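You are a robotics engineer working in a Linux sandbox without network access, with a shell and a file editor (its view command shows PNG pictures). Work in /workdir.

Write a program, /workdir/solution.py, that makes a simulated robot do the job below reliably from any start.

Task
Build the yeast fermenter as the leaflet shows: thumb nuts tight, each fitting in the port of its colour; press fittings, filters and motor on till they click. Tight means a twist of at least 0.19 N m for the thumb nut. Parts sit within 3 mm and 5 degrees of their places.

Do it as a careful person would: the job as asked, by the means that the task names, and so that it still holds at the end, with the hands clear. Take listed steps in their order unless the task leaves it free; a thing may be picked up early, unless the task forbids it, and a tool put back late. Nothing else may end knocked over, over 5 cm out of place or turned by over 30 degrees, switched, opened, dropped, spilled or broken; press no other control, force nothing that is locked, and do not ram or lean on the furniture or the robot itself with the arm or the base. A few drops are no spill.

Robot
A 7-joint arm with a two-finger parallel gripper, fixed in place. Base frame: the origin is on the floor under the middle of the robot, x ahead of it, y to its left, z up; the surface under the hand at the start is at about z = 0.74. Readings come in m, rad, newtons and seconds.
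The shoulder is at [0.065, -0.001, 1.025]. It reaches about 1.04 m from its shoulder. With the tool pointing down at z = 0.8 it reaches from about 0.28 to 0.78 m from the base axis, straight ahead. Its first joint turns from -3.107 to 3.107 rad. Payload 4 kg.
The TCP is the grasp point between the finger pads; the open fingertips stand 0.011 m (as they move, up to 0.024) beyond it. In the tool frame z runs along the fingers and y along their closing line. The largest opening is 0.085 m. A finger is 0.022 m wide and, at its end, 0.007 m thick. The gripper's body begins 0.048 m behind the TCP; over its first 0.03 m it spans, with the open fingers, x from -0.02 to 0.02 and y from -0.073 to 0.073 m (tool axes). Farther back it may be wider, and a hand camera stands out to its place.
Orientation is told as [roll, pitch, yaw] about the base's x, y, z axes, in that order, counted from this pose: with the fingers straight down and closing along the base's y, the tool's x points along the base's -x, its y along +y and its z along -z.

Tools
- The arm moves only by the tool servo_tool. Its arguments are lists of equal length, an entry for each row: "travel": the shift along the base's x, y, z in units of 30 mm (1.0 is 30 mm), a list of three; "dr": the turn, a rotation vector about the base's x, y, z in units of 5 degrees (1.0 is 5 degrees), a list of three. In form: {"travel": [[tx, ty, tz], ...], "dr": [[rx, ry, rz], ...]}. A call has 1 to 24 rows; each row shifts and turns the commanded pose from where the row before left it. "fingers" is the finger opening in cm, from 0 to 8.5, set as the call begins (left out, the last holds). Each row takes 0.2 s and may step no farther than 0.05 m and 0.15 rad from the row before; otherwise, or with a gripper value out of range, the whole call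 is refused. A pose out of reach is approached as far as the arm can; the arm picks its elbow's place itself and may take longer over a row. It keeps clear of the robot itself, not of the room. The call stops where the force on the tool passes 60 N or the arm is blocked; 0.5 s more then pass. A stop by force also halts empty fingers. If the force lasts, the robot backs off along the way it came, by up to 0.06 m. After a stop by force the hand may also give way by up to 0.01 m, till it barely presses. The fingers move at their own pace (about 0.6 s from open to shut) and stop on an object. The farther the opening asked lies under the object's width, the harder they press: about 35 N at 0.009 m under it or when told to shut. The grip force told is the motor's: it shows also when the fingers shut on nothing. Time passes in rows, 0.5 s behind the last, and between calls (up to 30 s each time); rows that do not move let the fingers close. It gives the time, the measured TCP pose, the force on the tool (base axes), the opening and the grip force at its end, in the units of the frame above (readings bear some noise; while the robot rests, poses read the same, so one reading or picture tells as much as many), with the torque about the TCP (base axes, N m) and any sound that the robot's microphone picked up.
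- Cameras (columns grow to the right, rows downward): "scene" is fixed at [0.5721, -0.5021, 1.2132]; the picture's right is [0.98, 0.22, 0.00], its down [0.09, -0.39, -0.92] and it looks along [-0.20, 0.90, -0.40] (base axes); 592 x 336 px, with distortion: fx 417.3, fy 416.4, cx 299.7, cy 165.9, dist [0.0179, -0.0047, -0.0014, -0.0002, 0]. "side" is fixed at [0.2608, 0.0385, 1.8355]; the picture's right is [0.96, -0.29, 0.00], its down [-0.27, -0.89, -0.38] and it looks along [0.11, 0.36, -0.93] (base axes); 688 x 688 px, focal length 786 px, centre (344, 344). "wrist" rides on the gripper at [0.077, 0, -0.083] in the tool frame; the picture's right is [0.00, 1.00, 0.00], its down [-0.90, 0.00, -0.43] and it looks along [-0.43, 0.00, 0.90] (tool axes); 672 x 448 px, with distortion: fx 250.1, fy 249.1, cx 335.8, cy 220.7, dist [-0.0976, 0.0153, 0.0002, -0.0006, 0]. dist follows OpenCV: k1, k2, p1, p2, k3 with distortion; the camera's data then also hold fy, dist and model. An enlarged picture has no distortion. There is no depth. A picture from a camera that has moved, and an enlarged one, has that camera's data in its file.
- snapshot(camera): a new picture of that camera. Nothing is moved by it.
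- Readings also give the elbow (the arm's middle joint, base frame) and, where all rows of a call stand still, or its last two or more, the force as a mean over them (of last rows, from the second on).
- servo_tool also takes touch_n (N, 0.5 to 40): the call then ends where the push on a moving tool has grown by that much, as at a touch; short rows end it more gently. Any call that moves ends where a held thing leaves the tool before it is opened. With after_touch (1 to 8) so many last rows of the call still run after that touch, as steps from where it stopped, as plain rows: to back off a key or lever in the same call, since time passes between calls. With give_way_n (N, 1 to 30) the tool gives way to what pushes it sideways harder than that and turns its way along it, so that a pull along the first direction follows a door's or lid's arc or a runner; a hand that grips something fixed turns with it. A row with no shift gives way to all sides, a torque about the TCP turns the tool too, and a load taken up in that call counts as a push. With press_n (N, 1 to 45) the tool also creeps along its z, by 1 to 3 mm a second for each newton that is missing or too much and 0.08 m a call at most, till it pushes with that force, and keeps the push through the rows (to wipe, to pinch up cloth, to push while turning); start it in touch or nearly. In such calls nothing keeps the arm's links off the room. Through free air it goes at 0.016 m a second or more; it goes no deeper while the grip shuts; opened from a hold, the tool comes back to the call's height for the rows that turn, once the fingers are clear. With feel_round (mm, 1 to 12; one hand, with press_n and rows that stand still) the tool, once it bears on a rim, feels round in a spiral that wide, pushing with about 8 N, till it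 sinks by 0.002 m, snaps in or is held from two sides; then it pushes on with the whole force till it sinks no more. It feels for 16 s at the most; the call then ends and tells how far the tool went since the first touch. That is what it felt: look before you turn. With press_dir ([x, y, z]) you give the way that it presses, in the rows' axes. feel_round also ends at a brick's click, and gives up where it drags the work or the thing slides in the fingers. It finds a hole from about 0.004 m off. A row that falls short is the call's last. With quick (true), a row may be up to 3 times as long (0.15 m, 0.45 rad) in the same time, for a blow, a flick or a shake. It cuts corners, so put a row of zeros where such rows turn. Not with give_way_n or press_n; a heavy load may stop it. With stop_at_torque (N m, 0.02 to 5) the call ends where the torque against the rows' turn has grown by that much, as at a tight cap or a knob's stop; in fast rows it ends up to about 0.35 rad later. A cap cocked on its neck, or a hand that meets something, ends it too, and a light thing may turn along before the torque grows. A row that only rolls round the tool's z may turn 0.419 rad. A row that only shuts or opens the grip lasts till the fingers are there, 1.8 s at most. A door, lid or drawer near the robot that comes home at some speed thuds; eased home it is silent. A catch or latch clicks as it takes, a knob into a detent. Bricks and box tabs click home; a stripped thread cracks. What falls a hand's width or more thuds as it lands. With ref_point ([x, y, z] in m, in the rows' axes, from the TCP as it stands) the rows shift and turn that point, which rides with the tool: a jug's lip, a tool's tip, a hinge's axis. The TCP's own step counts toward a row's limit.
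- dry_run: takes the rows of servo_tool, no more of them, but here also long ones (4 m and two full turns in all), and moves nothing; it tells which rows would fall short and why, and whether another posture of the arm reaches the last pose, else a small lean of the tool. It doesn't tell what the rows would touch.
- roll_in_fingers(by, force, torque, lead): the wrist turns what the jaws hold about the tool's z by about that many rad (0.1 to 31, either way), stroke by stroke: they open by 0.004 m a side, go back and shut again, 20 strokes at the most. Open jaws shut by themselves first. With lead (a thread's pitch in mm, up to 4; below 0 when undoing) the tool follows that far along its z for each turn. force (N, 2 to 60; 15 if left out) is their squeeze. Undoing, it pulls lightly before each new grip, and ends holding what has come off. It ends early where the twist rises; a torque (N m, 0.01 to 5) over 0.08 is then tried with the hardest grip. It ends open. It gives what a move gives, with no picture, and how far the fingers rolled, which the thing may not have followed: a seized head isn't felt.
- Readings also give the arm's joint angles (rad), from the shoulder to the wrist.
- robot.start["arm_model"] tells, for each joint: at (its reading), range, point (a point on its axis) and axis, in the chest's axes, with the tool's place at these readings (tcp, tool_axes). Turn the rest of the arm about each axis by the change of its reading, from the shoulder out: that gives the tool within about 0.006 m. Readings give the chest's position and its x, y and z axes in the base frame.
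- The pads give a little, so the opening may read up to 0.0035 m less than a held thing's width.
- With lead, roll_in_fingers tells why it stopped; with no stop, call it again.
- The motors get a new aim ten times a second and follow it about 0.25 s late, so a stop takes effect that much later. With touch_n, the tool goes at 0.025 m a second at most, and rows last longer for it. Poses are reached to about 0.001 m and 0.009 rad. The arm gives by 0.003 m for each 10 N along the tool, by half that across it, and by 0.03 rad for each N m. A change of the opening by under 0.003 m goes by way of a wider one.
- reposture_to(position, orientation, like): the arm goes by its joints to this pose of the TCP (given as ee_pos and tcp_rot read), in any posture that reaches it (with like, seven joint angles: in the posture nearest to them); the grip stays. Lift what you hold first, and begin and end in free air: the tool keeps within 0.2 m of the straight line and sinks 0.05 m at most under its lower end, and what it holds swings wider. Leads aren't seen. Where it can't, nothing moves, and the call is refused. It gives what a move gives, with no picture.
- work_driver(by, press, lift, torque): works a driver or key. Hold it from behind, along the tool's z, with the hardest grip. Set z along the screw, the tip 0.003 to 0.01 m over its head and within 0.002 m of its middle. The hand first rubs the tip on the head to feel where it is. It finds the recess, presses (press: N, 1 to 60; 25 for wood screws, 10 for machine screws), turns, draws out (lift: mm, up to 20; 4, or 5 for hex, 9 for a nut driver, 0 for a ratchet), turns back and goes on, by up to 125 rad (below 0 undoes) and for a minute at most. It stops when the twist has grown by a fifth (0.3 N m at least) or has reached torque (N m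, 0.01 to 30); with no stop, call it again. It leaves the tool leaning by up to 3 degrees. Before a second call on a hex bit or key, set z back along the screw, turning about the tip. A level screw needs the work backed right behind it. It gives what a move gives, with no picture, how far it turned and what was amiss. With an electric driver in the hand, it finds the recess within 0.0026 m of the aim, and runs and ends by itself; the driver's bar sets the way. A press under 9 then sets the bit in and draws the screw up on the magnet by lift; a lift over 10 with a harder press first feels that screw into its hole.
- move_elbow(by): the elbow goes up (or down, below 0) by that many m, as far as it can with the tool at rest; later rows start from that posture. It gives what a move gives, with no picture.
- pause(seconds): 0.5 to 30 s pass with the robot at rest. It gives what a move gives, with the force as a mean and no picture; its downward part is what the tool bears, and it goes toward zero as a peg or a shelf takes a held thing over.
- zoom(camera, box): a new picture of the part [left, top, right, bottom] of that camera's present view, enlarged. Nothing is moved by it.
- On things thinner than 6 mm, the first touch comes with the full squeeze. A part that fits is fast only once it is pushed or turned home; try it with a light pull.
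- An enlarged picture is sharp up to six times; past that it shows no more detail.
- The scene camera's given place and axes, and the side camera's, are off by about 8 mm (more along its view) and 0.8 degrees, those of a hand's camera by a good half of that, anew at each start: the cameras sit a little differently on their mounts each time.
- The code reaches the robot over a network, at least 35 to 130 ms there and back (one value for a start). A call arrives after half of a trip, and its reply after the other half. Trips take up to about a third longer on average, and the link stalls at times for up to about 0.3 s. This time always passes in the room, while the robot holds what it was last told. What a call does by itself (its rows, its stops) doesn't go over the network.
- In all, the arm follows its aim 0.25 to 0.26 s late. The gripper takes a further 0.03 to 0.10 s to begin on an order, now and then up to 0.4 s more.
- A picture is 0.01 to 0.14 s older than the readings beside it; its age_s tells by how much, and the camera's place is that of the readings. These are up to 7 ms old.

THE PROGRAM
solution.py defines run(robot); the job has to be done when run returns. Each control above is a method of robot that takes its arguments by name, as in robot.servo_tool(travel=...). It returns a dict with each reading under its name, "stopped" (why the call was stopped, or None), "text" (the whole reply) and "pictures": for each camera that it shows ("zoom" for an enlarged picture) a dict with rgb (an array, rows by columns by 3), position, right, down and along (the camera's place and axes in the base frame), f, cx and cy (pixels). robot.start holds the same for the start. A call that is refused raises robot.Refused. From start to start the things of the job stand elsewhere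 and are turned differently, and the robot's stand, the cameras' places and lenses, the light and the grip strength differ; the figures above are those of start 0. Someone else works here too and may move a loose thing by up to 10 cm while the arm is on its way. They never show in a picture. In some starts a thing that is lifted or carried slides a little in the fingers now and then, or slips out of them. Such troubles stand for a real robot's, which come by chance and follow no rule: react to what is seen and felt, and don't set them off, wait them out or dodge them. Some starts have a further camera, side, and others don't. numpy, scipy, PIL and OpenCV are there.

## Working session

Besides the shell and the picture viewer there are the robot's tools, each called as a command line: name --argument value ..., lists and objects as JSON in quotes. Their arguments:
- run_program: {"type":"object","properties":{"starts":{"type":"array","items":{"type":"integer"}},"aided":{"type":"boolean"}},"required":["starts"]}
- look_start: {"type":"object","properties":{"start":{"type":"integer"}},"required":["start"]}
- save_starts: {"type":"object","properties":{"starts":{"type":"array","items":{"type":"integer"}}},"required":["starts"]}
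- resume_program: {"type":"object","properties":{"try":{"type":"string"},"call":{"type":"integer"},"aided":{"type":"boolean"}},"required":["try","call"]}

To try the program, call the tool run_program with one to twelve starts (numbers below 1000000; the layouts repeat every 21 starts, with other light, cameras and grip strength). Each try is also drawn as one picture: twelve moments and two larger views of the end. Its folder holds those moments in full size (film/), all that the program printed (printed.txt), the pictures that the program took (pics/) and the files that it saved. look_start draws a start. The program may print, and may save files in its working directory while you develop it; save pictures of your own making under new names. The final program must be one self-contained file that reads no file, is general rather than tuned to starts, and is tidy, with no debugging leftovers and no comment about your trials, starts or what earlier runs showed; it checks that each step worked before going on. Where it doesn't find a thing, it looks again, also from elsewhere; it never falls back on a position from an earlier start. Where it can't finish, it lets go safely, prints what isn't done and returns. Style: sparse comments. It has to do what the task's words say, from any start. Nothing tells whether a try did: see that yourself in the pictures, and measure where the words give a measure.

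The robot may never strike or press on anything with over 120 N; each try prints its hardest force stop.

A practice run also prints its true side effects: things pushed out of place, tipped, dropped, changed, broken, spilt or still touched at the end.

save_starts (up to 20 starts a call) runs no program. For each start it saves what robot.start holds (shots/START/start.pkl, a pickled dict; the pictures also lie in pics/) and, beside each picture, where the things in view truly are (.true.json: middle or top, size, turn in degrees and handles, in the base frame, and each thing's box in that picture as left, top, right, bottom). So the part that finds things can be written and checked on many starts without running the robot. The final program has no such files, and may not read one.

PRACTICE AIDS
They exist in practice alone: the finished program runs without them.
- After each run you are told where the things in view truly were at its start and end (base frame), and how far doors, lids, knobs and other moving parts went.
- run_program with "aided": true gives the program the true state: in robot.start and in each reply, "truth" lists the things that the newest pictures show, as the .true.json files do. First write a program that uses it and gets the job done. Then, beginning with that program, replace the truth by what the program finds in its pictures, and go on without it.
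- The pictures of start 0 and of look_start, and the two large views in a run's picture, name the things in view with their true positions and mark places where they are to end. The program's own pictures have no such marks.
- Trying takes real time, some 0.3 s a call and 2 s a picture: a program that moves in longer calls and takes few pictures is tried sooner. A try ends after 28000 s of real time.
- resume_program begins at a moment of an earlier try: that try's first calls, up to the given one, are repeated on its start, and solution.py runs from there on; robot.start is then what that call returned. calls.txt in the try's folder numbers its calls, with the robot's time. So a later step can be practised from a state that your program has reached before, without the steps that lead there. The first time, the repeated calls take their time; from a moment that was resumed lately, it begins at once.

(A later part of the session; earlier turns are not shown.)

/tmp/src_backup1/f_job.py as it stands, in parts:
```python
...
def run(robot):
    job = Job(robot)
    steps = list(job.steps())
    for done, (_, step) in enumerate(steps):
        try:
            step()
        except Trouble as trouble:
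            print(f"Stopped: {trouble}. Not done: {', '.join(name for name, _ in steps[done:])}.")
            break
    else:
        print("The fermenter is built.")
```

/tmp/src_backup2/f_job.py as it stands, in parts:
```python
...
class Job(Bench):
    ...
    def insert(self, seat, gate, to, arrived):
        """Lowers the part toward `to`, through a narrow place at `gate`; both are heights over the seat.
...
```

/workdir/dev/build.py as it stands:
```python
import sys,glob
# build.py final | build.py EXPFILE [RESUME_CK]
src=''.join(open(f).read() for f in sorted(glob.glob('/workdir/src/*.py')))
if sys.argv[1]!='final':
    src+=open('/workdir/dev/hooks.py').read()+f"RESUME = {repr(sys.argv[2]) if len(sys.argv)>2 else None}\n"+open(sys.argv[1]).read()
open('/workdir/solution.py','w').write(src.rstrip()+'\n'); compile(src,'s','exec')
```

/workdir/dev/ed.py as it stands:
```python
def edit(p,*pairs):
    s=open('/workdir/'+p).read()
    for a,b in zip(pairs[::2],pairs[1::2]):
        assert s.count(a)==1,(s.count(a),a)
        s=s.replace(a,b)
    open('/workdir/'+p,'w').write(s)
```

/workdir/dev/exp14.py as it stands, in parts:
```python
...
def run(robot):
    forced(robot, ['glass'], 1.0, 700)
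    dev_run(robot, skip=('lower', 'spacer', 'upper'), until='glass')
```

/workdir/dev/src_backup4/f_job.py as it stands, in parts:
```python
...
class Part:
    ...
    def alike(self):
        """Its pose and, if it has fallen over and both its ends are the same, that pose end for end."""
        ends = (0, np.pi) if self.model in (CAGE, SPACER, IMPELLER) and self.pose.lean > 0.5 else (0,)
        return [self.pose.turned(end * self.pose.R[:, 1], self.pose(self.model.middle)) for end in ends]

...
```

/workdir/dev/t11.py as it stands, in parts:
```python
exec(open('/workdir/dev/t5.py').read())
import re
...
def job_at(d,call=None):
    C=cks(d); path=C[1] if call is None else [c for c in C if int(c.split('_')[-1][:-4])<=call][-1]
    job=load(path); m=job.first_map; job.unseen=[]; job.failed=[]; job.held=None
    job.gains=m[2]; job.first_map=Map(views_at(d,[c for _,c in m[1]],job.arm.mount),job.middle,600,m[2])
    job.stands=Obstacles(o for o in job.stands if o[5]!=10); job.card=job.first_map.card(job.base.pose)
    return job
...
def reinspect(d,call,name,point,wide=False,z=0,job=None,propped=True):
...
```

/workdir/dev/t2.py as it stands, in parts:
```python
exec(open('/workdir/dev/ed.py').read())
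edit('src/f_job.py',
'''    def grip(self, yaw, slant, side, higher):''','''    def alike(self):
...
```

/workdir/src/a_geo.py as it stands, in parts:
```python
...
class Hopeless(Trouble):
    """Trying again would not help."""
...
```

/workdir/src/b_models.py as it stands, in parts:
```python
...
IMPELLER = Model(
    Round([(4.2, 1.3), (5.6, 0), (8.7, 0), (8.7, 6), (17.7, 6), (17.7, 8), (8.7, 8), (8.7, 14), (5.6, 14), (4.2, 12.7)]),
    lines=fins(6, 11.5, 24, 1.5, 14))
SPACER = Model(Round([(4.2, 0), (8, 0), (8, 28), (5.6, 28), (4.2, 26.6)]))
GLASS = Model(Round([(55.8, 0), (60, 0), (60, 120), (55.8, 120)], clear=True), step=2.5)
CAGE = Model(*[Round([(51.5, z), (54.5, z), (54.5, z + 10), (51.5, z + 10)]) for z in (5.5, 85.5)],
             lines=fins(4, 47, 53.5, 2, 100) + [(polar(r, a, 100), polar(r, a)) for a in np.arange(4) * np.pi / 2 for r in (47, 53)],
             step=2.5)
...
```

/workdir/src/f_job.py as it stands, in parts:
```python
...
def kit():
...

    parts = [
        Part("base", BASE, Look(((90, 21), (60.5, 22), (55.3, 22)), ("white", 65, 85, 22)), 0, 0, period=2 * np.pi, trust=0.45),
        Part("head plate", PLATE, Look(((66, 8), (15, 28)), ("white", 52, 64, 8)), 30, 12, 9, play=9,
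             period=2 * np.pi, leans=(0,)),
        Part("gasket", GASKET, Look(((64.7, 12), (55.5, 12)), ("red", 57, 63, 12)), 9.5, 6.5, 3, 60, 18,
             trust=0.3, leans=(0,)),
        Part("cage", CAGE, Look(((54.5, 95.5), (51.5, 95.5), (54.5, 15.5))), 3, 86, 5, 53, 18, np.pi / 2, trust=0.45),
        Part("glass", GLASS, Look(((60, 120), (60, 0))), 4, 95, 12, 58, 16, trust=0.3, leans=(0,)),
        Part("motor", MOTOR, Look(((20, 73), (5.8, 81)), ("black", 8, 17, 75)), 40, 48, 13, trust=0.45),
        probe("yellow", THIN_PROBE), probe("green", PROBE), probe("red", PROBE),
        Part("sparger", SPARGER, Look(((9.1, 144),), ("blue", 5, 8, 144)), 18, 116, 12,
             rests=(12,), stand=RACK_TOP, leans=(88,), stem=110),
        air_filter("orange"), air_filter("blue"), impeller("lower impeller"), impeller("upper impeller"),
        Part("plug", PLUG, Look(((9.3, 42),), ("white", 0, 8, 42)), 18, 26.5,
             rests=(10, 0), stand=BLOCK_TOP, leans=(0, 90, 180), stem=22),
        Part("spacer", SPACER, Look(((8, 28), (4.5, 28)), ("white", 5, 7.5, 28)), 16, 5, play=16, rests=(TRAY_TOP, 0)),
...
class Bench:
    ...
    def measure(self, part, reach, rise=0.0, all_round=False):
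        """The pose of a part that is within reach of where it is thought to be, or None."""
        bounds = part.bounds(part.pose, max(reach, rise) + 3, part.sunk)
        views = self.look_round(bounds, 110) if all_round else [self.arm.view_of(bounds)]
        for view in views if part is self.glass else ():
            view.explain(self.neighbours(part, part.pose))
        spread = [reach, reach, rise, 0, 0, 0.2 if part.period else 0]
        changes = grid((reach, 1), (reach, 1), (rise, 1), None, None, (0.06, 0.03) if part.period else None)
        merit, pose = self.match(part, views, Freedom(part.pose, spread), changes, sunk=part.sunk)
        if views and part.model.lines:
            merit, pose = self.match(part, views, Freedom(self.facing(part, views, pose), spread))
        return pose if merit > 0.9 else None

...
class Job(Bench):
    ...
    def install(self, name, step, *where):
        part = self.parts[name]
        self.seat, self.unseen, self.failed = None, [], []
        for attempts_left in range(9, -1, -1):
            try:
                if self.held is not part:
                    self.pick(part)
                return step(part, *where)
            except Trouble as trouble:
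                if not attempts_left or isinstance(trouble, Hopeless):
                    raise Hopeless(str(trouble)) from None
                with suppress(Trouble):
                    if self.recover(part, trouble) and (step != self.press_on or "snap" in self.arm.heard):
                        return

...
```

```bash
cd /workdir && ls -la runs/026_start*/views.pkl; ls -la runs/025_start*/views.pkl | head -3; for s in 1 2 3 9 132; do grep -E "DROP g|inspect" runs/026_start$s/log.txt | cut -c1-200; done; grep -h "measure GLASS" runs/02[3456]*/log.txt | grep "740.  \]" | awk '{print $4}' | sort -n | tr '\n' ' '; echo; grep -h -B1 "find glass" runs/02[3456]*/log.txt | grep "examine glass" | awk '{print $3}' | sort -n | tr '\n' ' '; cat src/e_search.py
```

```text
-rw-r--r-- 1 agent agent 21651041 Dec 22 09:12 runs/026_start1/views.pkl
-rw-r--r-- 1 agent agent 21441183 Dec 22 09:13 runs/026_start132/views.pkl
-rw-r--r-- 1 agent agent 23079762 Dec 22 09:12 runs/026_start2/views.pkl
-rw-r--r-- 1 agent agent 20852345 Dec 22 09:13 runs/026_start3/views.pkl
-rw-r--r-- 1 agent agent 38727200 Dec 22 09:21 runs/026_start4/views.pkl
-rw-r--r-- 1 agent agent 33588462 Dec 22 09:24 runs/026_start8/views.pkl
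-rw-r--r-- 1 agent agent 22720741 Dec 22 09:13 runs/026_start9/views.pkl
-rw-r--r-- 1 agent agent 37753111 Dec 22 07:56 runs/025_start124/views.pkl
-rw-r--r-- 1 agent agent 35630548 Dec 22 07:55 runs/025_start126/views.pkl
-rw-r--r-- 1 agent agent 37722337 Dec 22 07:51 runs/025_start128/views.pkl
DROP glass 1/22 [586.01 277.22  25.11] to base 233
 inspect glass @104 [584. 281.] True merit=2.18/0.00 [583.78 281.24 740.  ] lean=0 az=-0 err=[-0.22  0.24  0.  ] ttilt=0
DROP glass 1/23 [342.16 640.88  26.49] to base 269
 inspect glass @103 [319. 641.] True merit=2.19/0.00 [319.35 640.76 740.  ] lean=0 az=-0 err=[-0.65 -0.24  0.  ] ttilt=0
DROP glass 5/21 [269.59 572.98  65.21] to base 161
 inspect glass @106 [243. 587.] True merit=1.99/0.00 [243.37 586.42 740.  ] lean=0 az=-0 err=[ 0.37 -0.58  0.  ] ttilt=0
DROP glass 8/21 [565.5  191.75 112.71] to base 147
 inspect glass @111 [554. 224.] True merit=2.33/0.00 [553.68 223.96 740.  ] lean=0 az=-0 err=[-0.32 -0.04  0.  ] ttilt=0
DROP glass 4/24 [223.38 639.68  90.29] to base 242
 inspect glass @105 [269. 627.] True merit=1.97/0.00 [269.15 626.94 740.  ] lean=0 az=0 err=[ 0.15 -0.06  0.  ] ttilt=0
0.02 0.02 0.04 0.04 0.20 0.20 0.23 0.24 0.26 0.28 0.28 0.28 0.30 0.30 0.32 0.35 0.35 0.35 0.36 0.37 0.38 0.38 0.38 0.39 0.39 0.39 0.41 0.41 0.41 0.43 0.43 0.43 0.46 0.46 0.47 0.47 0.48 0.48 0.49 0.50 0.50 0.51 0.51 0.51 0.51 0.51 0.51 0.51 0.52 0.52 0.52 0.52 0.52 0.53 0.53 0.53 0.54 0.54 0.54 0.54 0.54 0.55 0.56 0.56 0.56 0.58 0.64 
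1.43 1.68 1.72 1.80 1.81 1.81 1.82 1.83 1.83 1.84 1.86 1.86 1.87 1.89 1.90 1.95 1.96 1.97 1.97 1.98 1.99 2.01 2.01 2.02 2.04 2.05 2.06 2.07 2.07 2.07 2.09 2.11 2.12 2.14 2.14 2.15 2.15 2.18 2.19 2.19 2.23 2.24 2.25 2.26 # ---------------------------------------------------------------- finding things

HUES = dict(red=(3, 11), orange=(24, 10), yellow=(47, 12), green=(132, 26), blue=(218, 22))
BENCH_COLOUR = np.float32([86, 104, 88])


def ramp(value, low, high):
    return np.clip((value - low) / (high - low), 0, 1)


def greenness(rgb):
    return 1 - (rgb[..., 0] + rgb[..., 2]) / (2 * rgb[..., 1] + 1)


def white_balance(views):
    """Gains that bring the bench to its usual colour."""
    pixels = np.concatenate([view.rgb[::8, ::8].reshape(-1, 3) for view in views]).astype(np.float32)
    bench = pixels[(greenness(pixels) > 0.08) & (pixels[:, 1] > 45)]
    return BENCH_COLOUR / np.median(bench, 0) if len(bench) > 100 else np.ones(3, np.float32)


def likeness(rgb, colour):
    """From 0 to 1, how well balanced pixels match a named colour."""
    hue, saturation, value = cv2.split(cv2.cvtColor(rgb, cv2.COLOR_RGB2HSV))
    if colour == "black":
        return ramp(value, 90, 70) * ramp(value * saturation, 26, 16)
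    if colour == "bench":
        return ramp(greenness(rgb), 0.09, 0.13) * ramp(greenness(rgb), 0.34, 0.28) * ramp(value, 45, 60)
    if colour in ("white", "steel"):
        bright = ramp(value, 65, 95) if colour == "white" else ramp(value, 40, 60)
        return bright * ramp(saturation, 0.28, 0.2) * ramp(greenness(rgb), 0.09, 0.06)
    middle, spread = HUES[colour]
    off = 180 - abs(abs(hue - middle) - 180)
    return ramp(off, spread + 4, spread - 2) * ramp(saturation, 0.27, 0.38) * ramp(value, 30, 45)


def colour_matches(views, points, colour, gains, hiding=()):
    """The mean likeness at each point, over the views that show it, and which points any view shows."""
    shown = np.array([view.shows(points, hiding) for view in views])
    matches = [likeness(sample(smoothed(view), view.project(points)[None]) * gains, colour)[0] for view in views]
    return (shown * matches).sum(0) / np.maximum(shown.sum(0), 1), shown.any(0)


def matched(image, kernel):
    return fftconvolve(image, kernel, "same")


class Look(NamedTuple):
    """What marks a standing thing from above: rims (radius, height), and a face (colour, inner, outer, height)."""
    rims: tuple
    face: tuple = ()


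class Map:
    """Pictures laid flat on level planes over a square of the bench; nothing is sought within the shunned obstacles."""
    CELL, BLOCK = 1.25, 8

    def __init__(self, views, middle, reach, gains, shunned=()):
        self.views, self.gains, self.shunned = views, gains, shunned
        blocks = int(np.ceil(reach / self.CELL / self.BLOCK))
        steps = (np.arange(2 * blocks) - blocks + 0.5) * self.BLOCK * self.CELL
        self.points = np.stack(np.broadcast_arrays(middle[0] + steps, middle[1] + steps[:, None], 0.0), -1)
        self.corner = self.points[0, 0] - np.array([1, 1, 0]) * (self.BLOCK - 1) / 2 * self.CELL
        self.size = 2 * blocks * self.BLOCK

    def layer(self, z, feature, depth):
        """The mean of a feature of the pictures, as they show the plane at this height."""
        total, count = np.zeros((depth, self.size, self.size), np.float32), np.full((self.size, self.size), 0.25, np.float32)
        points = self.points + z * UP
        for view in self.views:
            shown = view.shows(points).astype(np.uint8)
            x, y, w, h = cv2.boundingRect(shown)
            if min(w, h) < 2:
                continue
            pixels = cv2.resize(view.project(points[y:y + h, x:x + w]).astype(np.float32), (w * self.BLOCK, h * self.BLOCK))
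            weight = cv2.resize(np.pad(np.float32(shown[y:y + h, x:x + w]), 1), None, fx=self.BLOCK, fy=self.BLOCK)
            weight = ramp(weight[self.BLOCK:-self.BLOCK, self.BLOCK:-self.BLOCK], 0.7, 1.0)
            flat = cv2.GaussianBlur(cv2.transform(np.float32(sample(view.rgb, pixels)), np.diag(self.gains)), (0, 0), 0.8)
            area = np.s_[..., y * self.BLOCK:(y + h) * self.BLOCK, x * self.BLOCK:(x + w) * self.BLOCK]
            total[area] += weight * np.array(cv2.split(feature(flat)))
            count[area] += weight
        return total / count

    def colour(self, z, colour):
        return self.layer(z, lambda flat: likeness(flat, colour), 1)[0]

    def point(self, cell, z):
        return self.corner + [cell[0] * self.CELL, cell[1] * self.CELL, z]

    def around(self, radius):
        steps = np.arange(-int(radius / self.CELL), int(radius / self.CELL) + 1, dtype=np.float32) * self.CELL
        return np.hypot(steps, steps[:, None]), np.arctan2(steps[:, None], steps)

    @lru_cache(maxsize=2)
    def scores(self, look, z, blur):
        score = 0.0
        for height in {height for _, height in look.rims}:
            directions = self.layer(z + height, lambda flat: edge_directions(flat, 2.0), 2)
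            radii = [radius for radius, level in look.rims if level == height]
            out, angle = self.around(max(radii) + 3 * blur)
            bands = [np.exp(-0.5 * ((out - radius) / blur) ** 2) for radius in radii]
            band = sum(band / band.sum() for band in bands) / len(look.rims)
            score += matched(directions[0], band * np.cos(2 * angle)) + matched(directions[1], band * np.sin(2 * angle))
        if look.face:
            colour, inner, outer, height = look.face
            out = self.around(outer)[0]
            face = np.float32((out >= inner) & (out <= outer))
            score *= matched(self.colour(z + height, colour), face / face.sum())
        return score

    @cached_property
    def bare(self):
        return np.uint8(cv2.blur(self.colour(BENCH, "bench"), (5, 5)) > 0.6)

    @cached_property
    def bench(self):
        cells = cv2.findNonZero(cv2.morphologyEx(self.bare, cv2.MORPH_OPEN, np.ones((15, 15), np.uint8)))
        top = np.ones_like(self.bare) if cells is None else cv2.fillConvexPoly(0 * self.bare, cv2.convexHull(cells), 1)
        free = (beside(self.points.reshape(-1, 3), self.shunned)[0] > 0).all(1).reshape(self.points.shape[:2])
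        return top * cv2.resize(np.uint8(free), top.shape)

    def peaks(self, score, least, apart, count, z=BENCH):
        score, found = np.float32(score * self.bench), []
        while len(found) < count and score.max() > least:
            cell = cv2.minMaxLoc(score)[3]
            found.append(self.point(cell, z))
            cv2.circle(score, cell, int(apart / self.CELL), -1, -1)
        return found

    def candidates(self, look, z, taken, blur):
        """The likeliest places for a thing standing at this height, away from the taken (point, radius) spots."""
        score = self.scores(look, z, blur) * self.bench
        for point, radius in taken:
            cv2.circle(score, np.round((point - self.corner)[:2] / self.CELL).astype(int), int(radius / self.CELL), -1, -1)
        return self.peaks(score, max(0.06, 0.45 * score.max()), max(8, look.rims[0][0] / 2), 6, z)

    def changes(self, earlier):
        """Where something lies that an earlier map of the same square does not show."""
        now, then = (cv2.merge(list(chart.layer(BENCH + 8, lambda flat: flat, 3))) for chart in (self, earlier))
        near = np.ones((3, 3), np.uint8)
        change = (np.maximum(now - cv2.dilate(then, near), cv2.erode(then, near) - now) / (now + then + 20)).max(-1)
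        return ramp(change, 0.04, 0.1) * (1 - likeness(now, "bench")) * (np.minimum(now, then).max(-1) > 5) * self.bench

    def newcomers(self, earlier, model):
        """The places where a change could be this model."""
        disc = np.exp(-(self.around(0.7 * model.size)[0] / (0.5 * model.size)) ** 4)
        area = matched(self.changes(earlier), disc) * self.CELL ** 2
        return self.peaks(area, 4 * model.size, 0.35 * model.size + 12, 40)

    @cached_property
    def room(self):
        return cv2.distanceTransform(self.bare, cv2.DIST_L2, 5) * self.CELL

    def room_round(self, points):
        return sample(self.room, (points - self.corner)[None, :, :2] / self.CELL).min()

    def clearings(self, radius):
        """Places well within reach where the bench is bare that far round."""
        out = np.linalg.norm((self.points - SHOULDER)[..., :2], axis=-1)
        return self.peaks(self.room * (abs(cv2.resize(out, self.room.shape) - 480) < 160), radius, 50, 18)

    def card(self, base):
        """Obstacles for the leaflet, a pale sheet that leans back behind the base, with bare bench before and beside it."""
        pale = cv2.blur(self.colour(BENCH, "white") - self.colour(BENCH, "bench"), (7, 7))
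        inside = [*product(np.linspace(-204, 204, 11), (6, 20, 40, 70), [0])]
        outside = [*product(np.linspace(-204, 204, 14), [-6], [0]), *product((-216, 216), (6, 14, 22, 30), [0])]
        weights = np.repeat([1, -1], [len(inside), len(outside)])
        places, found = base(grid((400, 5), (110, 3), None, None, None, None)[:, :3] + [0, 240, 0]), []
        for R in (base.R @ turn(yaw) for yaw in np.arange(-0.4, 0.4, 0.02)):
            score = sample(pale, (places[:, None] + np.array(inside + outside) @ R.T - self.corner)[..., :2] / self.CELL) @ weights
            found.append((score.max(), Pose(places[score.argmax()], R)))
        front = max(found, key=lambda entry: entry[0])[1]
        strips = [(back, 2.1 * (back + 10), 0) for back in range(8, 130, 18)] + [(300, 290, 166)]
        return [prism(front([-210, y, 0]), front([210, y, 0]), BENCH + height, 10, half_width) for y, height, half_width in strips]
```

```bash
cd /workdir && grep -h -A12 "measure GLASS 0.[012]" runs/02[345]*/log.txt | grep "measure GLASS" | grep "740.  \]" | cut -c1-120 | head -20; grep -E "inspect" runs/026_start8/log.txt | cut -c1-170| tail -8; sed -i 's/job.stands=Obstacles(o for o in job.stands if o\[5\]!=10)/job.stands=Obstacles(job.stands)/' dev/t11.py; python3 - <<'EOF'
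import sys; sys.path.insert(0,'/workdir/dev')
from ed import edit
edit('src/f_job.py', "4, 95, 12, 58, 16, trust=0.3, leans=(0,))", "4, 95, 12, 58, 16, trust=0.4)")
EOF
cat > dev/t15.py <<'EOF'
exec(open('/workdir/dev/t11.py').read())
ims=[reinspect('runs/026_start4',144,'glass',(403,411)), reinspect('runs/026_start8',126,'glass',(643,204)), reinspect('runs/026_start8',120,'glass',(526,95))]
w=min(i.shape[1] for i in ims)
cv2.imwrite('dev/o.png',cv2.resize(np.vstack([i[:,:w] for i in ims]),None,fx=0.75,fy=0.75,interpolation=cv2.INTER_AREA))
EOF
python3 dev/t15.py
```

```text
  fit@649 measure GLASS 0.02 at=[267.91 657.03 740.  ] d=[-10.42   1.13   0.  ] r=[0. 0. 0.] err=[ 10.91 -69.97   0.  ] 
  fit@655 measure GLASS 0.04 at=[283.31 665.12 740.  ] d=[4.98 9.22 0.  ] r=[0. 0. 0.] err=[ 26.31 -61.88   0.  ] ttilt=
  fit@548 measure GLASS 0.04 at=[561.16 277.35 740.  ] d=[-3.13 -3.13  0.  ] r=[0. 0. 0.] err=[ 1053.16 -3216.65 60760. 
  fit@554 measure GLASS 0.02 at=[559.9  285.27 740.  ] d=[-4.39  4.78  0.  ] r=[0. 0. 0.] err=[ 1051.9  -3208.73 60760. 
  fit@597 measure GLASS 0.24 at=[316.43 518.18 740.  ] d=[1.79 8.96 0.  ] r=[0. 0. 0.] err=[  808.43 -2975.82 60760.  ] 
  fit@603 measure GLASS 0.32 at=[313.36 513.07 740.  ] d=[-1.27  3.85  0.  ] r=[0. 0. 0.] err=[  805.36 -2980.93 60760. 
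  fit@619 measure GLASS 0.28 at=[312.33 519.16 740.  ] d=[-7.05  9.04  0.  ] r=[0. 0. 0.] err=[  804.33 -2974.84 60760. 
  fit@635 measure GLASS 0.28 at=[306.64 509.29 740.  ] d=[-8.49 -5.15  0.  ] r=[0. 0. 0.] err=[  798.64 -2984.71 60760. 
  fit@652 measure GLASS 0.26 at=[304.1  508.27 740.  ] d=[-6.56  7.79  0.  ] r=[0. 0. 0.] err=[  796.1  -2985.73 60760. 
  fit@659 measure GLASS 0.28 at=[313.55 508.62 740.  ] d=[2.89 8.15 0.  ] r=[0. 0. 0.] err=[  805.55 -2985.38 60760.  ] 
  fit@677 measure GLASS 0.23 at=[311.66 519.68 740.  ] d=[-7.92  9.04  0.  ] r=[0. 0. 0.] err=[  803.66 -2974.32 60760. 
  fit@684 measure GLASS 0.30 at=[312.24 516.6  740.  ] d=[-7.34  5.96  0.  ] r=[0. 0. 0.] err=[  804.24 -2977.4  60760. 
 inspect glass @108 [ 513. -109.] False merit=1.25/0.00 [538.8   82.73 730.98] lean=7 az=-112 err=[ -92.1  -139.35   -9.51] ttilt=90
 inspect glass @108 [500.  60.] False merit=0.00/0.00 None 
 inspect glass @120 [526.  95.] False merit=1.40/0.00 [538.17  75.92 701.36] lean=10 az=116 err=[ -94.24 -130.    -39.5 ] ttilt=90
 inspect glass @120 [536. 127.] False merit=0.00/0.00 None 
 inspect glass @126 [643. 204.] False merit=1.00/0.00 [596.73 248.19 843.19] lean=112 az=-44 err=[ 8.47 -5.77 20.76] ttilt=90
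 inspect glass @132 [687. 148.] False merit=1.20/0.00 [752.64  80.31 843.71] lean=163 az=96 err=[ 122.72 -116.83  -13.53] ttilt=90
026_start4 144 glass True 1.80 lean=165 z=0 59s ('glass cy', array([-1.,  0., -0.]), 16)
026_start8 126 glass True 1.68 lean=90 z=0 21s ('glass cy', array([-1., -0.,  0.]), 90)
026_start8 120 glass True 1.12 lean=90 z=0 15s ('stirrer ', array([ 44.,  69., -37.]), 0)
```

View /workdir/dev/o.png

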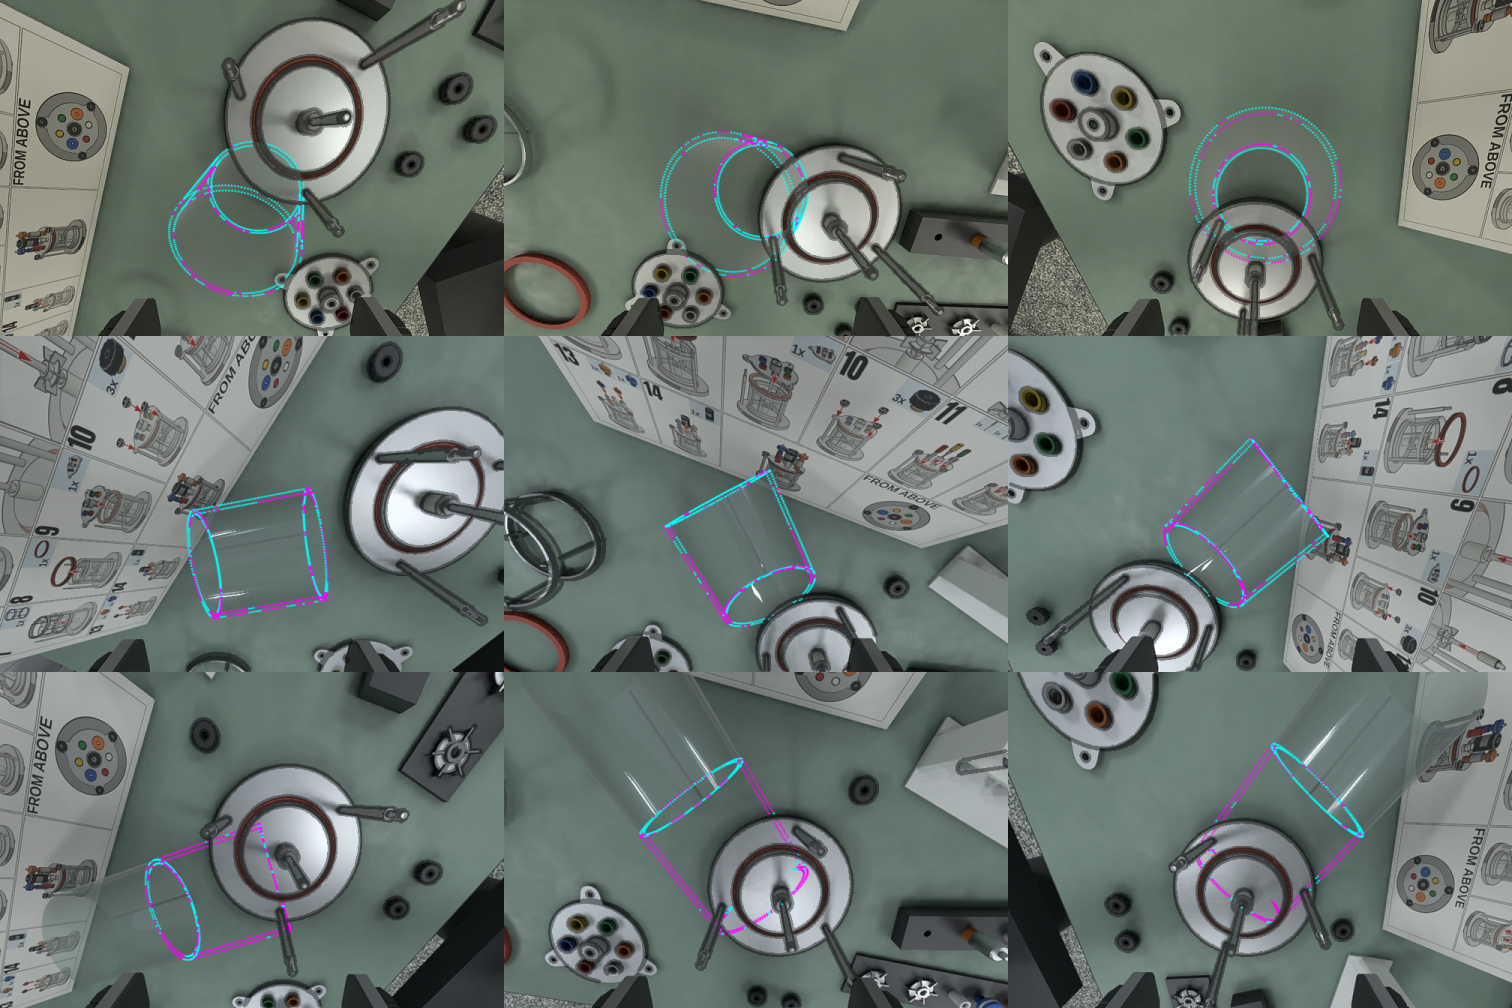

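```bash
cd /workdir && python3 - <<'EOF'
import sys; sys.path.insert(0,'/workdir/dev')
from ed import edit
edit('src/f_job.py', "4, 95, 12, 58, 16, trust=0.4)", "4, 95, 12, 58, 16, trust=0.45)",
"model in (CAGE, SPACER, IMPELLER)","model in (GLASS, CAGE, SPACER, IMPELLER)",
"        return pose if merit > 0.9 else None","        return pose if merit > (0.75 if part is self.glass else 0.9) else None")
EOF
sed -i 's/1.0, 700/1.0, 900/' dev/exp14.py; python3 dev/build.py dev/exp14.py
```

```text
(no output)
```

run_program --starts '[4,6,8,10,11,12]' --aided true

```text
start 4: the program ran to its end; ended at 243 s after 120 calls; force stops 0; side effects: none; picture: runs/027_start4/film.png
truly, at the start (base frame, m): stirrer shaft middle [0.548, 0.219, 0.811], turned -45.0 degrees; impeller middle [0.46, 0.085, 0.755], turned -43.0 degrees; impeller middle [0.518, 0.031, 0.755], turned -43.0 degrees; spacer sleeve middle [0.562, -0.01, 0.762], turned -43.0 degrees; glass cylinder middle [0.332, 0.566, 0.8], turned -21.0 degrees; baffle cage middle [0.197, 0.666, 0.79], turned -123.0 degrees; rim gasket middle [0.059, 0.502, 0.746], turned 140.0 degrees; head plate middle [0.222, 0.381, 0.754], turned -46.0 degrees; thumb nut middle [0.358, 0.224, 0.748], turned 51.0 degrees; thumb nut middle [0.416, 0.164, 0.748], turned 44.0 degrees; thumb nut middle [0.363, 0.143, 0.748], turned -121.0 degrees; acidity probe middle [0.685, 0.21, 0.829], turned -47.0 degrees; oxygen probe middle [0.719, 0.174, 0.829], turned -47.0 degrees; temperature probe middle [0.753, 0.137, 0.829], turned -47.0 degrees; sparger tube middle [0.788, 0.101, 0.829], turned -47.0 degrees; condenser middle [0.587, 0.18, 0.792], turned -45.0 degrees
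truly, at the end (base frame, m): stirrer shaft middle [0.452, 0.325, 0.837], turned -31.0 degrees; impeller middle [0.46, 0.085, 0.755], turned -43.0 degrees; impeller middle [0.518, 0.031, 0.755], turned -43.0 degrees; spacer sleeve middle [0.562, -0.01, 0.762], turned -43.0 degrees; glass cylinder middle [0.452, 0.325, 0.822], turned -90.0 degrees; baffle cage middle [0.197, 0.666, 0.79], turned -123.0 degrees; rim gasket middle [0.059, 0.502, 0.746], turned 140.0 degrees; head plate middle [0.222, 0.381, 0.754], turned -46.0 degrees; thumb nut middle [0.358, 0.224, 0.748], turned 51.0 degrees; thumb nut middle [0.416, 0.164, 0.748], turned 44.0 degrees; thumb nut middle [0.363, 0.143, 0.748], turned -121.0 degrees; acidity probe middle [0.685, 0.21, 0.829], turned -47.0 degrees; oxygen probe middle [0.719, 0.174, 0.829], turned -47.0 degrees; temperature probe middle [0.753, 0.137, 0.829], turned -47.0 degrees; sparger tube middle [0.788, 0.101, 0.829], turned -47.0 degrees; condenser middle [0.587, 0.18, 0.792], turned -45.0 degrees
END 321s cpu 71 ['#69 the arm stopped on its way: None']

start 6: the program ran to its end; ended at 354 s after 147 calls; force stops 0; side effects: none; picture: runs/027_start6/film.png
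truly, at the start (base frame, m): stirrer shaft middle [0.43, 0.286, 0.811], turned -47.0 degrees; impeller middle [0.305, 0.266, 0.755], turned -54.0 degrees; impeller middle [0.351, 0.201, 0.755], turned -54.0 degrees; spacer sleeve middle [0.386, 0.152, 0.762], turned -54.0 degrees; glass cylinder middle [0.222, 0.641, 0.8], turned 55.0 degrees; baffle cage middle [0.14, 0.766, 0.79], turned 43.0 degrees; rim gasket middle [-0.016, 0.609, 0.746], turned 135.0 degrees; head plate middle [0.119, 0.503, 0.754], turned -39.0 degrees; thumb nut middle [0.092, 0.359, 0.748], turned -86.0 degrees; thumb nut middle [0.231, 0.318, 0.748], turned 151.0 degrees; thumb nut middle [0.193, 0.368, 0.748], turned 83.0 degrees; acidity probe middle [0.632, 0.392, 0.829], turned -76.0 degrees; oxygen probe middle [0.644, 0.343, 0.829], turned -76.0 degrees; temperature probe middle [0.656, 0.295, 0.829], turned -76.0 degrees; sparger tube middle [0.669, 0.246, 0.829], turned -76.0 degrees; condenser middle [0.467, 0.245, 0.792], turned -47.0 degrees
truly, at the end (base frame, m): stirrer shaft middle [0.347, 0.431, 0.837], turned -33.0 degrees; impeller middle [0.305, 0.266, 0.755], turned -54.0 degrees; impeller middle [0.351, 0.201, 0.755], turned -54.0 degrees; spacer sleeve middle [0.386, 0.152, 0.762], turned -54.0 degrees; glass cylinder middle [0.346, 0.432, 0.822], turned -6.0 degrees; baffle cage middle [0.14, 0.766, 0.79], turned 43.0 degrees; rim gasket middle [-0.016, 0.609, 0.746], turned 135.0 degrees; head plate middle [0.119, 0.503, 0.754], turned -39.0 degrees; thumb nut middle [0.092, 0.359, 0.748], turned -86.0 degrees; thumb nut middle [0.231, 0.318, 0.748], turned 151.0 degrees; thumb nut middle [0.193, 0.368, 0.748], turned 83.0 degrees; acidity probe middle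 [0.632, 0.392, 0.829], turned -76.0 degrees; oxygen probe middle [0.644, 0.343, 0.829], turned -76.0 degrees; temperature probe middle [0.656, 0.295, 0.829], turned -76.0 degrees; sparger tube middle [0.669, 0.246, 0.829], turned -76.0 degrees; condenser middle [0.467, 0.245, 0.792], turned -47.0 degrees
END 529s cpu 201 ['#1 reposture_to was refused: it found no way there; nothing moved', '#71 the arm stopped on its way: None']

start 8: the program ran to its end; ended at 484 s after 274 calls; force stops 0; side effects: none; picture: runs/027_start8/film.png
truly, at the start (base frame, m): stirrer shaft middle [0.491, -0.141, 0.811], turned -79.0 degrees; impeller middle [0.394, -0.11, 0.755], turned -90.0 degrees; impeller middle [0.394, -0.19, 0.755], turned -90.0 degrees; spacer sleeve middle [0.393, -0.25, 0.762], turned -90.0 degrees; glass cylinder middle [0.605, 0.254, 0.8], turned -97.0 degrees; baffle cage middle [0.546, 0.442, 0.79], turned 16.0 degrees; rim gasket middle [0.342, 0.49, 0.746], turned -83.0 degrees; head plate middle [0.378, 0.298, 0.754], turned -85.0 degrees; thumb nut middle [0.323, -0.002, 0.748], turned 92.0 degrees; thumb nut middle [0.327, 0.055, 0.748], turned 8.0 degrees; thumb nut middle [0.633, -0.003, 0.748], turned -120.0 degrees; acidity probe middle [0.674, -0.092, 0.829], turned -103.0 degrees; oxygen probe middle [0.662, -0.14, 0.829], turned -103.0 degrees; temperature probe middle [0.651, -0.189, 0.829], turned -103.0 degrees; sparger tube middle [0.639, -0.238, 0.829], turned -103.0 degrees; condenser middle [0.502, -0.195, 0.792], turned -79.0 degrees
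truly, at the end (base frame, m): stirrer shaft middle [0.5, 0.06, 0.837], turned -59.0 degrees; impeller middle [0.394, -0.11, 0.755], turned -90.0 degrees; impeller middle [0.394, -0.19, 0.755], turned -90.0 degrees; spacer sleeve middle [0.393, -0.25, 0.762], turned -90.0 degrees; glass cylinder middle [0.5, 0.06, 0.822], turned -118.0 degrees; baffle cage middle [0.536, 0.455, 0.79], turned 11.0 degrees; rim gasket middle [0.342, 0.49, 0.746], turned -83.0 degrees; head plate middle [0.378, 0.298, 0.754], turned -85.0 degrees; thumb nut middle [0.323, -0.002, 0.748], turned 92.0 degrees; thumb nut middle [0.327, 0.055, 0.748], turned 8.0 degrees; thumb nut middle [0.633, -0.003, 0.748], turned -120.0 degrees; acidity probe middle [0.674, -0.092, 0.829], turned -103.0 degrees; oxygen probe middle [0.662, -0.14, 0.829], turned -103.0 degrees; temperature probe middle [0.651, -0.189, 0.829], turned -103.0 degrees; sparger tube middle [0.639, -0.238, 0.829], turned -103.0 degrees; condenser middle [0.502, -0.195, 0.792], turned -79.0 degrees
END 513s cpu 79 ['#52 the shaft has left the fingers', '#151 the arm stopped on its way: None', '#195 the fingers do not get round the glass', '#206 the fingers do not get round the glass']

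start 10: the program ran to its end; ended at 236 s after 134 calls; force stops 0; side effects: none; picture: runs/027_start10/film.png
truly, at the start (base frame, m): stirrer shaft middle [0.501, 0.28, 0.811], turned -28.0 degrees; impeller middle [0.377, 0.212, 0.755], turned -45.0 degrees; impeller middle [0.433, 0.156, 0.755], turned -45.0 degrees; spacer sleeve middle [0.476, 0.113, 0.762], turned -45.0 degrees; glass cylinder middle [0.279, 0.656, 0.8], turned -42.0 degrees; baffle cage middle [0.124, 0.766, 0.79], turned -105.0 degrees; rim gasket middle [-0.014, 0.625, 0.746], turned -30.0 degrees; head plate middle [0.143, 0.526, 0.754], turned -49.0 degrees; thumb nut middle [0.6, 0.472, 0.748], turned -82.0 degrees; thumb nut middle [0.4, 0.627, 0.748], turned -126.0 degrees; thumb nut middle [0.211, 0.357, 0.748], turned 87.0 degrees; acidity probe middle [0.642, 0.382, 0.829], turned -39.0 degrees; oxygen probe middle [0.681, 0.351, 0.829], turned -39.0 degrees; temperature probe middle [0.72, 0.32, 0.829], turned -39.0 degrees; sparger tube middle [0.759, 0.289, 0.829], turned -39.0 degrees; condenser middle [0.549, 0.254, 0.792], turned -28.0 degrees
truly, at the end (base frame, m): stirrer shaft middle [0.382, 0.467, 0.837], turned 2.0 degrees; impeller middle [0.377, 0.212, 0.755], turned -45.0 degrees; impeller middle [0.433, 0.156, 0.755], turned -45.0 degrees; spacer sleeve middle [0.476, 0.113, 0.762], turned -45.0 degrees; glass cylinder middle [0.381, 0.467, 0.822], turned -95.0 degrees; baffle cage middle [0.124, 0.766, 0.79], turned -105.0 degrees; rim gasket middle [-0.014, 0.625, 0.746], turned -30.0 degrees; head plate middle [0.143, 0.526, 0.754], turned -49.0 degrees; thumb nut middle [0.6, 0.472, 0.748], turned -82.0 degrees; thumb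 nut middle [0.4, 0.627, 0.748], turned -126.0 degrees; thumb nut middle [0.211, 0.357, 0.748], turned 87.0 degrees; acidity probe middle [0.642, 0.382, 0.829], turned -39.0 degrees; oxygen probe middle [0.681, 0.351, 0.829], turned -39.0 degrees; temperature probe middle [0.72, 0.32, 0.829], turned -39.0 degrees; sparger tube middle [0.759, 0.289, 0.829], turned -39.0 degrees; condenser middle [0.549, 0.254, 0.792], turned -28.0 degrees
END 287s cpu 46 ['#83 the arm stopped on its way: None']

start 11: the program ran to its end; ended at 254 s after 121 calls; force stops 0; side effects: none; picture: runs/027_start11/film.png
truly, at the start (base frame, m): stirrer shaft middle [0.602, 0.245, 0.811], turned -40.0 degrees; impeller middle [0.509, 0.182, 0.755], turned -49.0 degrees; impeller middle [0.562, 0.122, 0.755], turned -49.0 degrees; spacer sleeve middle [0.602, 0.077, 0.762], turned -49.0 degrees; glass cylinder middle [0.367, 0.582, 0.8], turned 46.0 degrees; baffle cage middle [0.223, 0.675, 0.79], turned 42.0 degrees; rim gasket middle [0.061, 0.561, 0.746], turned 111.0 degrees; head plate middle [0.224, 0.45, 0.754], turned -45.0 degrees; thumb nut middle [0.4, 0.248, 0.748], turned -107.0 degrees; thumb nut middle [0.328, 0.272, 0.748], turned -93.0 degrees; thumb nut middle [0.293, 0.329, 0.748], turned 76.0 degrees; acidity probe middle [0.692, 0.315, 0.829], turned -28.0 degrees; oxygen probe middle [0.737, 0.291, 0.829], turned -28.0 degrees; temperature probe middle [0.781, 0.268, 0.829], turned -28.0 degrees; sparger tube middle [0.825, 0.245, 0.829], turned -28.0 degrees; condenser middle [0.645, 0.21, 0.792], turned -40.0 degrees
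truly, at the end (base frame, m): stirrer shaft middle [0.453, 0.396, 0.837], turned -27.0 degrees; impeller middle [0.509, 0.182, 0.755], turned -49.0 degrees; impeller middle [0.562, 0.122, 0.755], turned -49.0 degrees; spacer sleeve middle [0.602, 0.077, 0.762], turned -49.0 degrees; glass cylinder middle [0.453, 0.396, 0.822], turned 55.0 degrees; baffle cage middle [0.223, 0.675, 0.79], turned 42.0 degrees; rim gasket middle [0.061, 0.561, 0.746], turned 111.0 degrees; head plate middle [0.224, 0.45, 0.754], turned -45.0 degrees; thumb nut middle [0.4, 0.248, 0.748], turned -107.0 degrees; thumb nut middle [0.328, 0.272, 0.748], turned -93.0 degrees; thumb nut middle [0.293, 0.329, 0.748], turned 76.0 degrees; acidity probe middle [0.692, 0.315, 0.829], turned -28.0 degrees; oxygen probe middle [0.737, 0.291, 0.829], turned -28.0 degrees; temperature probe middle [0.781, 0.268, 0.829], turned -28.0 degrees; sparger tube middle [0.825, 0.245, 0.829], turned -28.0 degrees; condenser middle [0.645, 0.21, 0.792], turned -40.0 degrees
END 364s cpu 96 ['#71 the arm stopped on its way: None']

start 12: the program ran to its end; ended at 254 s after 128 calls; force stops 0; side effects: none; picture: runs/027_start12/film.png
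truly, at the start (base frame, m): stirrer shaft middle [0.466, -0.041, 0.811], turned -85.0 degrees; impeller middle [0.383, -0.08, 0.755], turned -100.0 degrees; impeller middle [0.369, -0.159, 0.755], turned -100.0 degrees; spacer sleeve middle [0.359, -0.218, 0.762], turned -100.0 degrees; glass cylinder middle [0.564, 0.32, 0.8], turned 15.0 degrees; baffle cage middle [0.611, 0.5, 0.79], turned 124.0 degrees; rim gasket middle [0.397, 0.508, 0.746], turned -158.0 degrees; head plate middle [0.351, 0.316, 0.754], turned -99.0 degrees; thumb nut middle [0.314, 0.164, 0.748], turned -165.0 degrees; thumb nut middle [0.308, 0.049, 0.748], turned -107.0 degrees; thumb nut middle [0.31, 0.116, 0.748], turned -93.0 degrees; acidity probe middle [0.566, -0.072, 0.829], turned -93.0 degrees; oxygen probe middle [0.564, -0.122, 0.829], turned -93.0 degrees; temperature probe middle [0.562, -0.172, 0.829], turned -93.0 degrees; sparger tube middle [0.56, -0.222, 0.829], turned -93.0 degrees; condenser middle [0.471, -0.096, 0.792], turned -85.0 degrees
truly, at the end (base frame, m): stirrer shaft middle [0.5, 0.11, 0.837], turned -69.0 degrees; impeller middle [0.383, -0.08, 0.755], turned -100.0 degrees; impeller middle [0.369, -0.159, 0.755], turned -100.0 degrees; spacer sleeve middle [0.359, -0.218, 0.762], turned -100.0 degrees; glass cylinder middle [0.5, 0.111, 0.822], turned -111.0 degrees; baffle cage middle [0.611, 0.5, 0.79], turned 124.0 degrees; rim gasket middle [0.397, 0.508, 0.746], turned -158.0 degrees; head plate middle [0.351, 0.316, 0.754], turned -99.0 degrees; thumb nut middle [0.314, 0.164, 0.748], turned -165.0 degrees; thumb nut middle [0.308, 0.049, 0.748], turned -107.0 degrees; thumb nut middle [0.31, 0.116, 0.748], turned -93.0 degrees; acidity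 probe middle [0.566, -0.072, 0.829], turned -93.0 degrees; oxygen probe middle [0.564, -0.122, 0.829], turned -93.0 degrees; temperature probe middle [0.562, -0.172, 0.829], turned -93.0 degrees; sparger tube middle [0.56, -0.222, 0.829], turned -93.0 degrees; condenser middle [0.471, -0.095, 0.792], turned -85.0 degrees
END 326s cpu 56 ['#75 the arm stopped on its way: None']
```

```bash
cd /workdir && cat src/a_geo.py && python3 dev/build.py final && python3 - <<'EOF'
import ast,re,collections
src=open('/workdir/solution.py').read(); t=ast.parse(src)
names=collections.Counter(re.findall(r'[A-Za-z_]\w*',src))
defs=set()
for n in ast.walk(t):
    if isinstance(n,(ast.FunctionDef,ast.ClassDef)): defs.add(n.name)
    if isinstance(n,ast.alias): defs.add(n.asname or n.name)
    if isinstance(n,ast.Name) and isinstance(n.ctx,ast.Store): defs.add(n.id)
    if isinstance(n,ast.Attribute) and isinstance(n.ctx,ast.Store): defs.add(n.attr)
    if isinstance(n,ast.arg): defs.add(n.arg)
print('once:',[d for d in defs if names[d]==1])
loads={n.attr for n in ast.walk(t) if isinstance(n,ast.Attribute) and isinstance(n.ctx,ast.Load)}|{n.id for n in ast.walk(t) if isinstance(n,ast.Name) and isinstance(n.ctx,ast.Load)}
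print('never loaded:',[d for d in defs if d not in loads])
al={n.attr for n in ast.walk(t) if isinstance(n,ast.Attribute) and isinstance(n.ctx,ast.Load)}
for c in t.body:
    if isinstance(c,ast.ClassDef):
        print(c.name,[f.name for f in c.body if isinstance(f,ast.FunctionDef) and f.name not in al and not f.name.startswith('__')],end='; ')
for f in ast.walk(t):
    if isinstance(f,ast.FunctionDef):
        L={n.id for n in ast.walk(f) if isinstance(n,ast.Name) and isinstance(n.ctx,ast.Load)}
        S={n.id for n in ast.walk(f) if isinstance(n,ast.Name) and isinstance(n.ctx,ast.Store)}|{a.arg for a in f.args.args}
        if u:=S-L-{'_','self'}: print('\nunused in',f.name,u)
print(max(map(len,src.split('\n'))),len(src.split('\n')), sum(len(l)>130 for l in src.split('\n')))
EOF
```

```text
"""Builds the yeast fermenter of the leaflet. Lengths are in mm and angles in rad."""
from contextlib import suppress
from functools import cached_property, lru_cache, partial
from itertools import chain, combinations, islice, product
from typing import NamedTuple

import cv2
import numpy as np
from scipy.ndimage import maximum_filter1d
from scipy.signal import fftconvolve
from scipy.spatial.transform import Rotation

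BENCH = 740.0
UP = np.array([0.0, 0.0, 1.0])
FINGERS_DOWN = np.diag([-1.0, 1.0, -1.0])


class Trouble(Exception):
    """A step did not work."""


class BadGrip(Trouble):
    """The part has to be gripped anew."""


class Hopeless(Trouble):
    """Trying again would not help."""


# ---------------------------------------------------------------- geometry

def spin(vector):
    return Rotation.from_rotvec(vector).as_matrix()


def turn(angle):
    return spin([0.0, 0.0, angle])


def twist(matrix):
    return Rotation.from_matrix(matrix).as_rotvec()


def wrap(angle):
    return (angle + np.pi) % (2 * np.pi) - np.pi


def unit(vector):
    return vector / (np.linalg.norm(vector, axis=-1, keepdims=True) + 1e-12)


def polar(radius, angle, z=0.0):
    return np.stack(np.broadcast_arrays(radius * np.cos(angle), radius * np.sin(angle), z), -1)


def bearing(vector):
    return np.arctan2(vector[1], vector[0])


def gap(a, b):
    return float(np.hypot(a[0] - b[0], a[1] - b[1]))


def axes_round(y, z):
    """Axes with this y, and z as near to the given one as can be."""
    x = unit(np.cross(y, z))
    return np.column_stack([x, y, np.cross(x, y)])


class Pose:
    def __init__(self, p=(0.0, 0.0, 0.0), R=None):
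        self.p = np.array(p, float)
        self.R = np.eye(3) if R is None else R

    def __matmul__(self, other):
        return Pose(self(other.p), self.R @ other.R)

    def __call__(self, points):
        points = np.asarray(points, float)
        return (points.reshape(-1, 3) @ self.R.T + self.p).reshape(points.shape)

    def inv(self):
        return Pose(-self.R.T @ self.p, self.R.T)

    def shifted(self, by):
        return Pose(self.p + by, self.R)

    def raised(self, by):
        return self.shifted(by * UP)

    def backed(self, by):
        return self.shifted(-by * self.R[:, 2])

    def turned(self, vector, about):
        R = spin(vector)
        return Pose(R @ (self.p - about) + about, R @ self.R)

    @property
    def yaw(self):
        return bearing(self.R[:, 1]) - np.pi / 2

    @property
    def lean(self):
        return float(np.arccos(np.clip(self.R[2, 2], -1, 1)))


def leaning(pose):
    """Axes with the same z as the pose, and a level y."""
    return turn(bearing(pose.R[:, 2])) @ spin([0.0, pose.lean, 0.0])


def hand_axes(yaw, tilt=0.0):
    """Closing line level; a positive tilt points the fingers toward the camera's side."""
    return turn(yaw) @ spin([0.0, tilt, 0.0]) @ FINGERS_DOWN


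once: ['__call__', '__matmul__']
never loaded: ['__call__', '__matmul__', 'run', '_']
Trouble []; BadGrip []; Hopeless []; Pose []; Round []; Model []; Lens []; View []; Freedom []; Posture []; Obstacles []; Arm ['force']; Look []; Map []; Choice []; Part []; Bench []; Job []; 141 1846 7
```

```bash
cd /workdir && python3 - <<'EOF'
import sys; sys.path.insert(0,'/workdir/dev')
from ed import edit
edit('src/d_arm.py', '''    @property
    def force(self):
        return np.array(self.reply.get("mean force", self.reply["force"]))

''','')
edit('src/f_job.py', '''                    raise Hopeless(str(trouble)) from None
''','''                    raise Hopeless(str(trouble)) from None
                print(f"Trying the {name} again: {trouble}.")
''',
'''        except Trouble as trouble:
            print(f"Stopped''','''        except (Trouble, robot.Refused, ValueError) as trouble:
            print(f"Stopped''')
EOF
grep -n "\.force\b" dev/hooks.py; python3 dev/build.py final && awk 'length>128{print FILENAME": "FNR": "$0}' src/*.py
```

```text
src/b_models.py: 54:             steps = shape.corners[[not ((shape.corners >= c).all(1) & (shape.corners != c).any(1)).any() for c in shape.corners]]
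src/b_models.py: 122:              lines=fins(4, 47, 53.5, 2, 100) + [(polar(r, a, 100), polar(r, a)) for a in np.arange(4) * np.pi / 2 for r in (47, 53)],
src/b_models.py: 131: FILTER = Model(solid((7.5, 0), (7.5, 13), (15, 14.5), (15, 19.5), (15, 24), (15, 28.7), (3, 31), (3, 37), (3.7, 38.5), (2.3, 43)))
src/c_vision.py: 180:                     score[rows] += stride * view.agreement(self.pose(points), tangents @ self.pose.R.T, np.swapaxes(places, 1, 2),
src/e_search.py: 170:             score = sample(pale, (places[:, None] + np.array(inside + outside) @ R.T - self.corner)[..., :2] / self.CELL) @ weights
src/e_search.py: 174:         return [prism(front([-210, y, 0]), front([210, y, 0]), BENCH + height, 10, half_width) for y, height, half_width in strips]
src/f_job.py: 92:             heights = np.linspace(4 - half, half - 4, 2 + int(half / 7)) if along < 0.23 else [0] * int(along > 0.97 or half < 10)
src/f_job.py: 98:                     cost = 200 + 20 * abs(tilt) + 90 * abs(roll) + 0.4 * abs(height) + 2 * abs(shift) - 3 * depth + 100 * along * (1 - along)
src/f_job.py: 227:             places = [Choice(Pose(middle, hand_axes(bearing(middle - SHOULDER) + np.pi, tilt) @ turn(-roll)).backed(back + more),
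src/f_job.py: 260:         scores = [Freedom(pose @ Pose(R=turn(yaw)), np.zeros(6), pose.R).scores(views, part.model, changes, 1.2) for yaw in sectors]
src/f_job.py: 296:         merit, pose = self.match(part, views, Freedom(self.facing(part, views, Pose(point)), spread), changes, slack / 5, 1, sunk)
src/f_job.py: 408:         turns = [Freedom(base.pose @ Pose(R=turn(yaw)), [3, 3, 0.3, 0, 0, 0.05]) for yaw in np.radians([0, 115, -115, 130, -130])]
src/f_job.py: 497:             return self.inspect(part, np.array([*pose(model.middle)[:2], max(model.lowest(pose), BENCH)]), least, False, propped)
src/f_job.py: 507:             found = sorted((entry for view in views for entry in self.identify(part, view, point, leans)), key=lambda entry: -entry[0])
src/f_job.py: 616:         for margin, changes in ((9, grid((2, 1), None, (10, 1), None, (0.1, 0.02), (0.3, 0.02) if part is self.plate else None)),
src/f_job.py: 621:             freedom = Freedom(view.hand @ self.in_hand, np.multiply(spread, margin / 9), axes_round(view.hand.R[:, 1], UP), pivot)
src/f_job.py: 662:             arm.settle_at(self.hand_for(seat.shifted(offset).raised(gate + 2.5)), 0.7 if part.off or part.model in (PLATE, MOTOR) else 1.2)
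src/f_job.py: 866:                                           ("blue filter", "sparger", SPARGER.height - 10, 10), ("motor", "head plate", 15.2, 14)):
```

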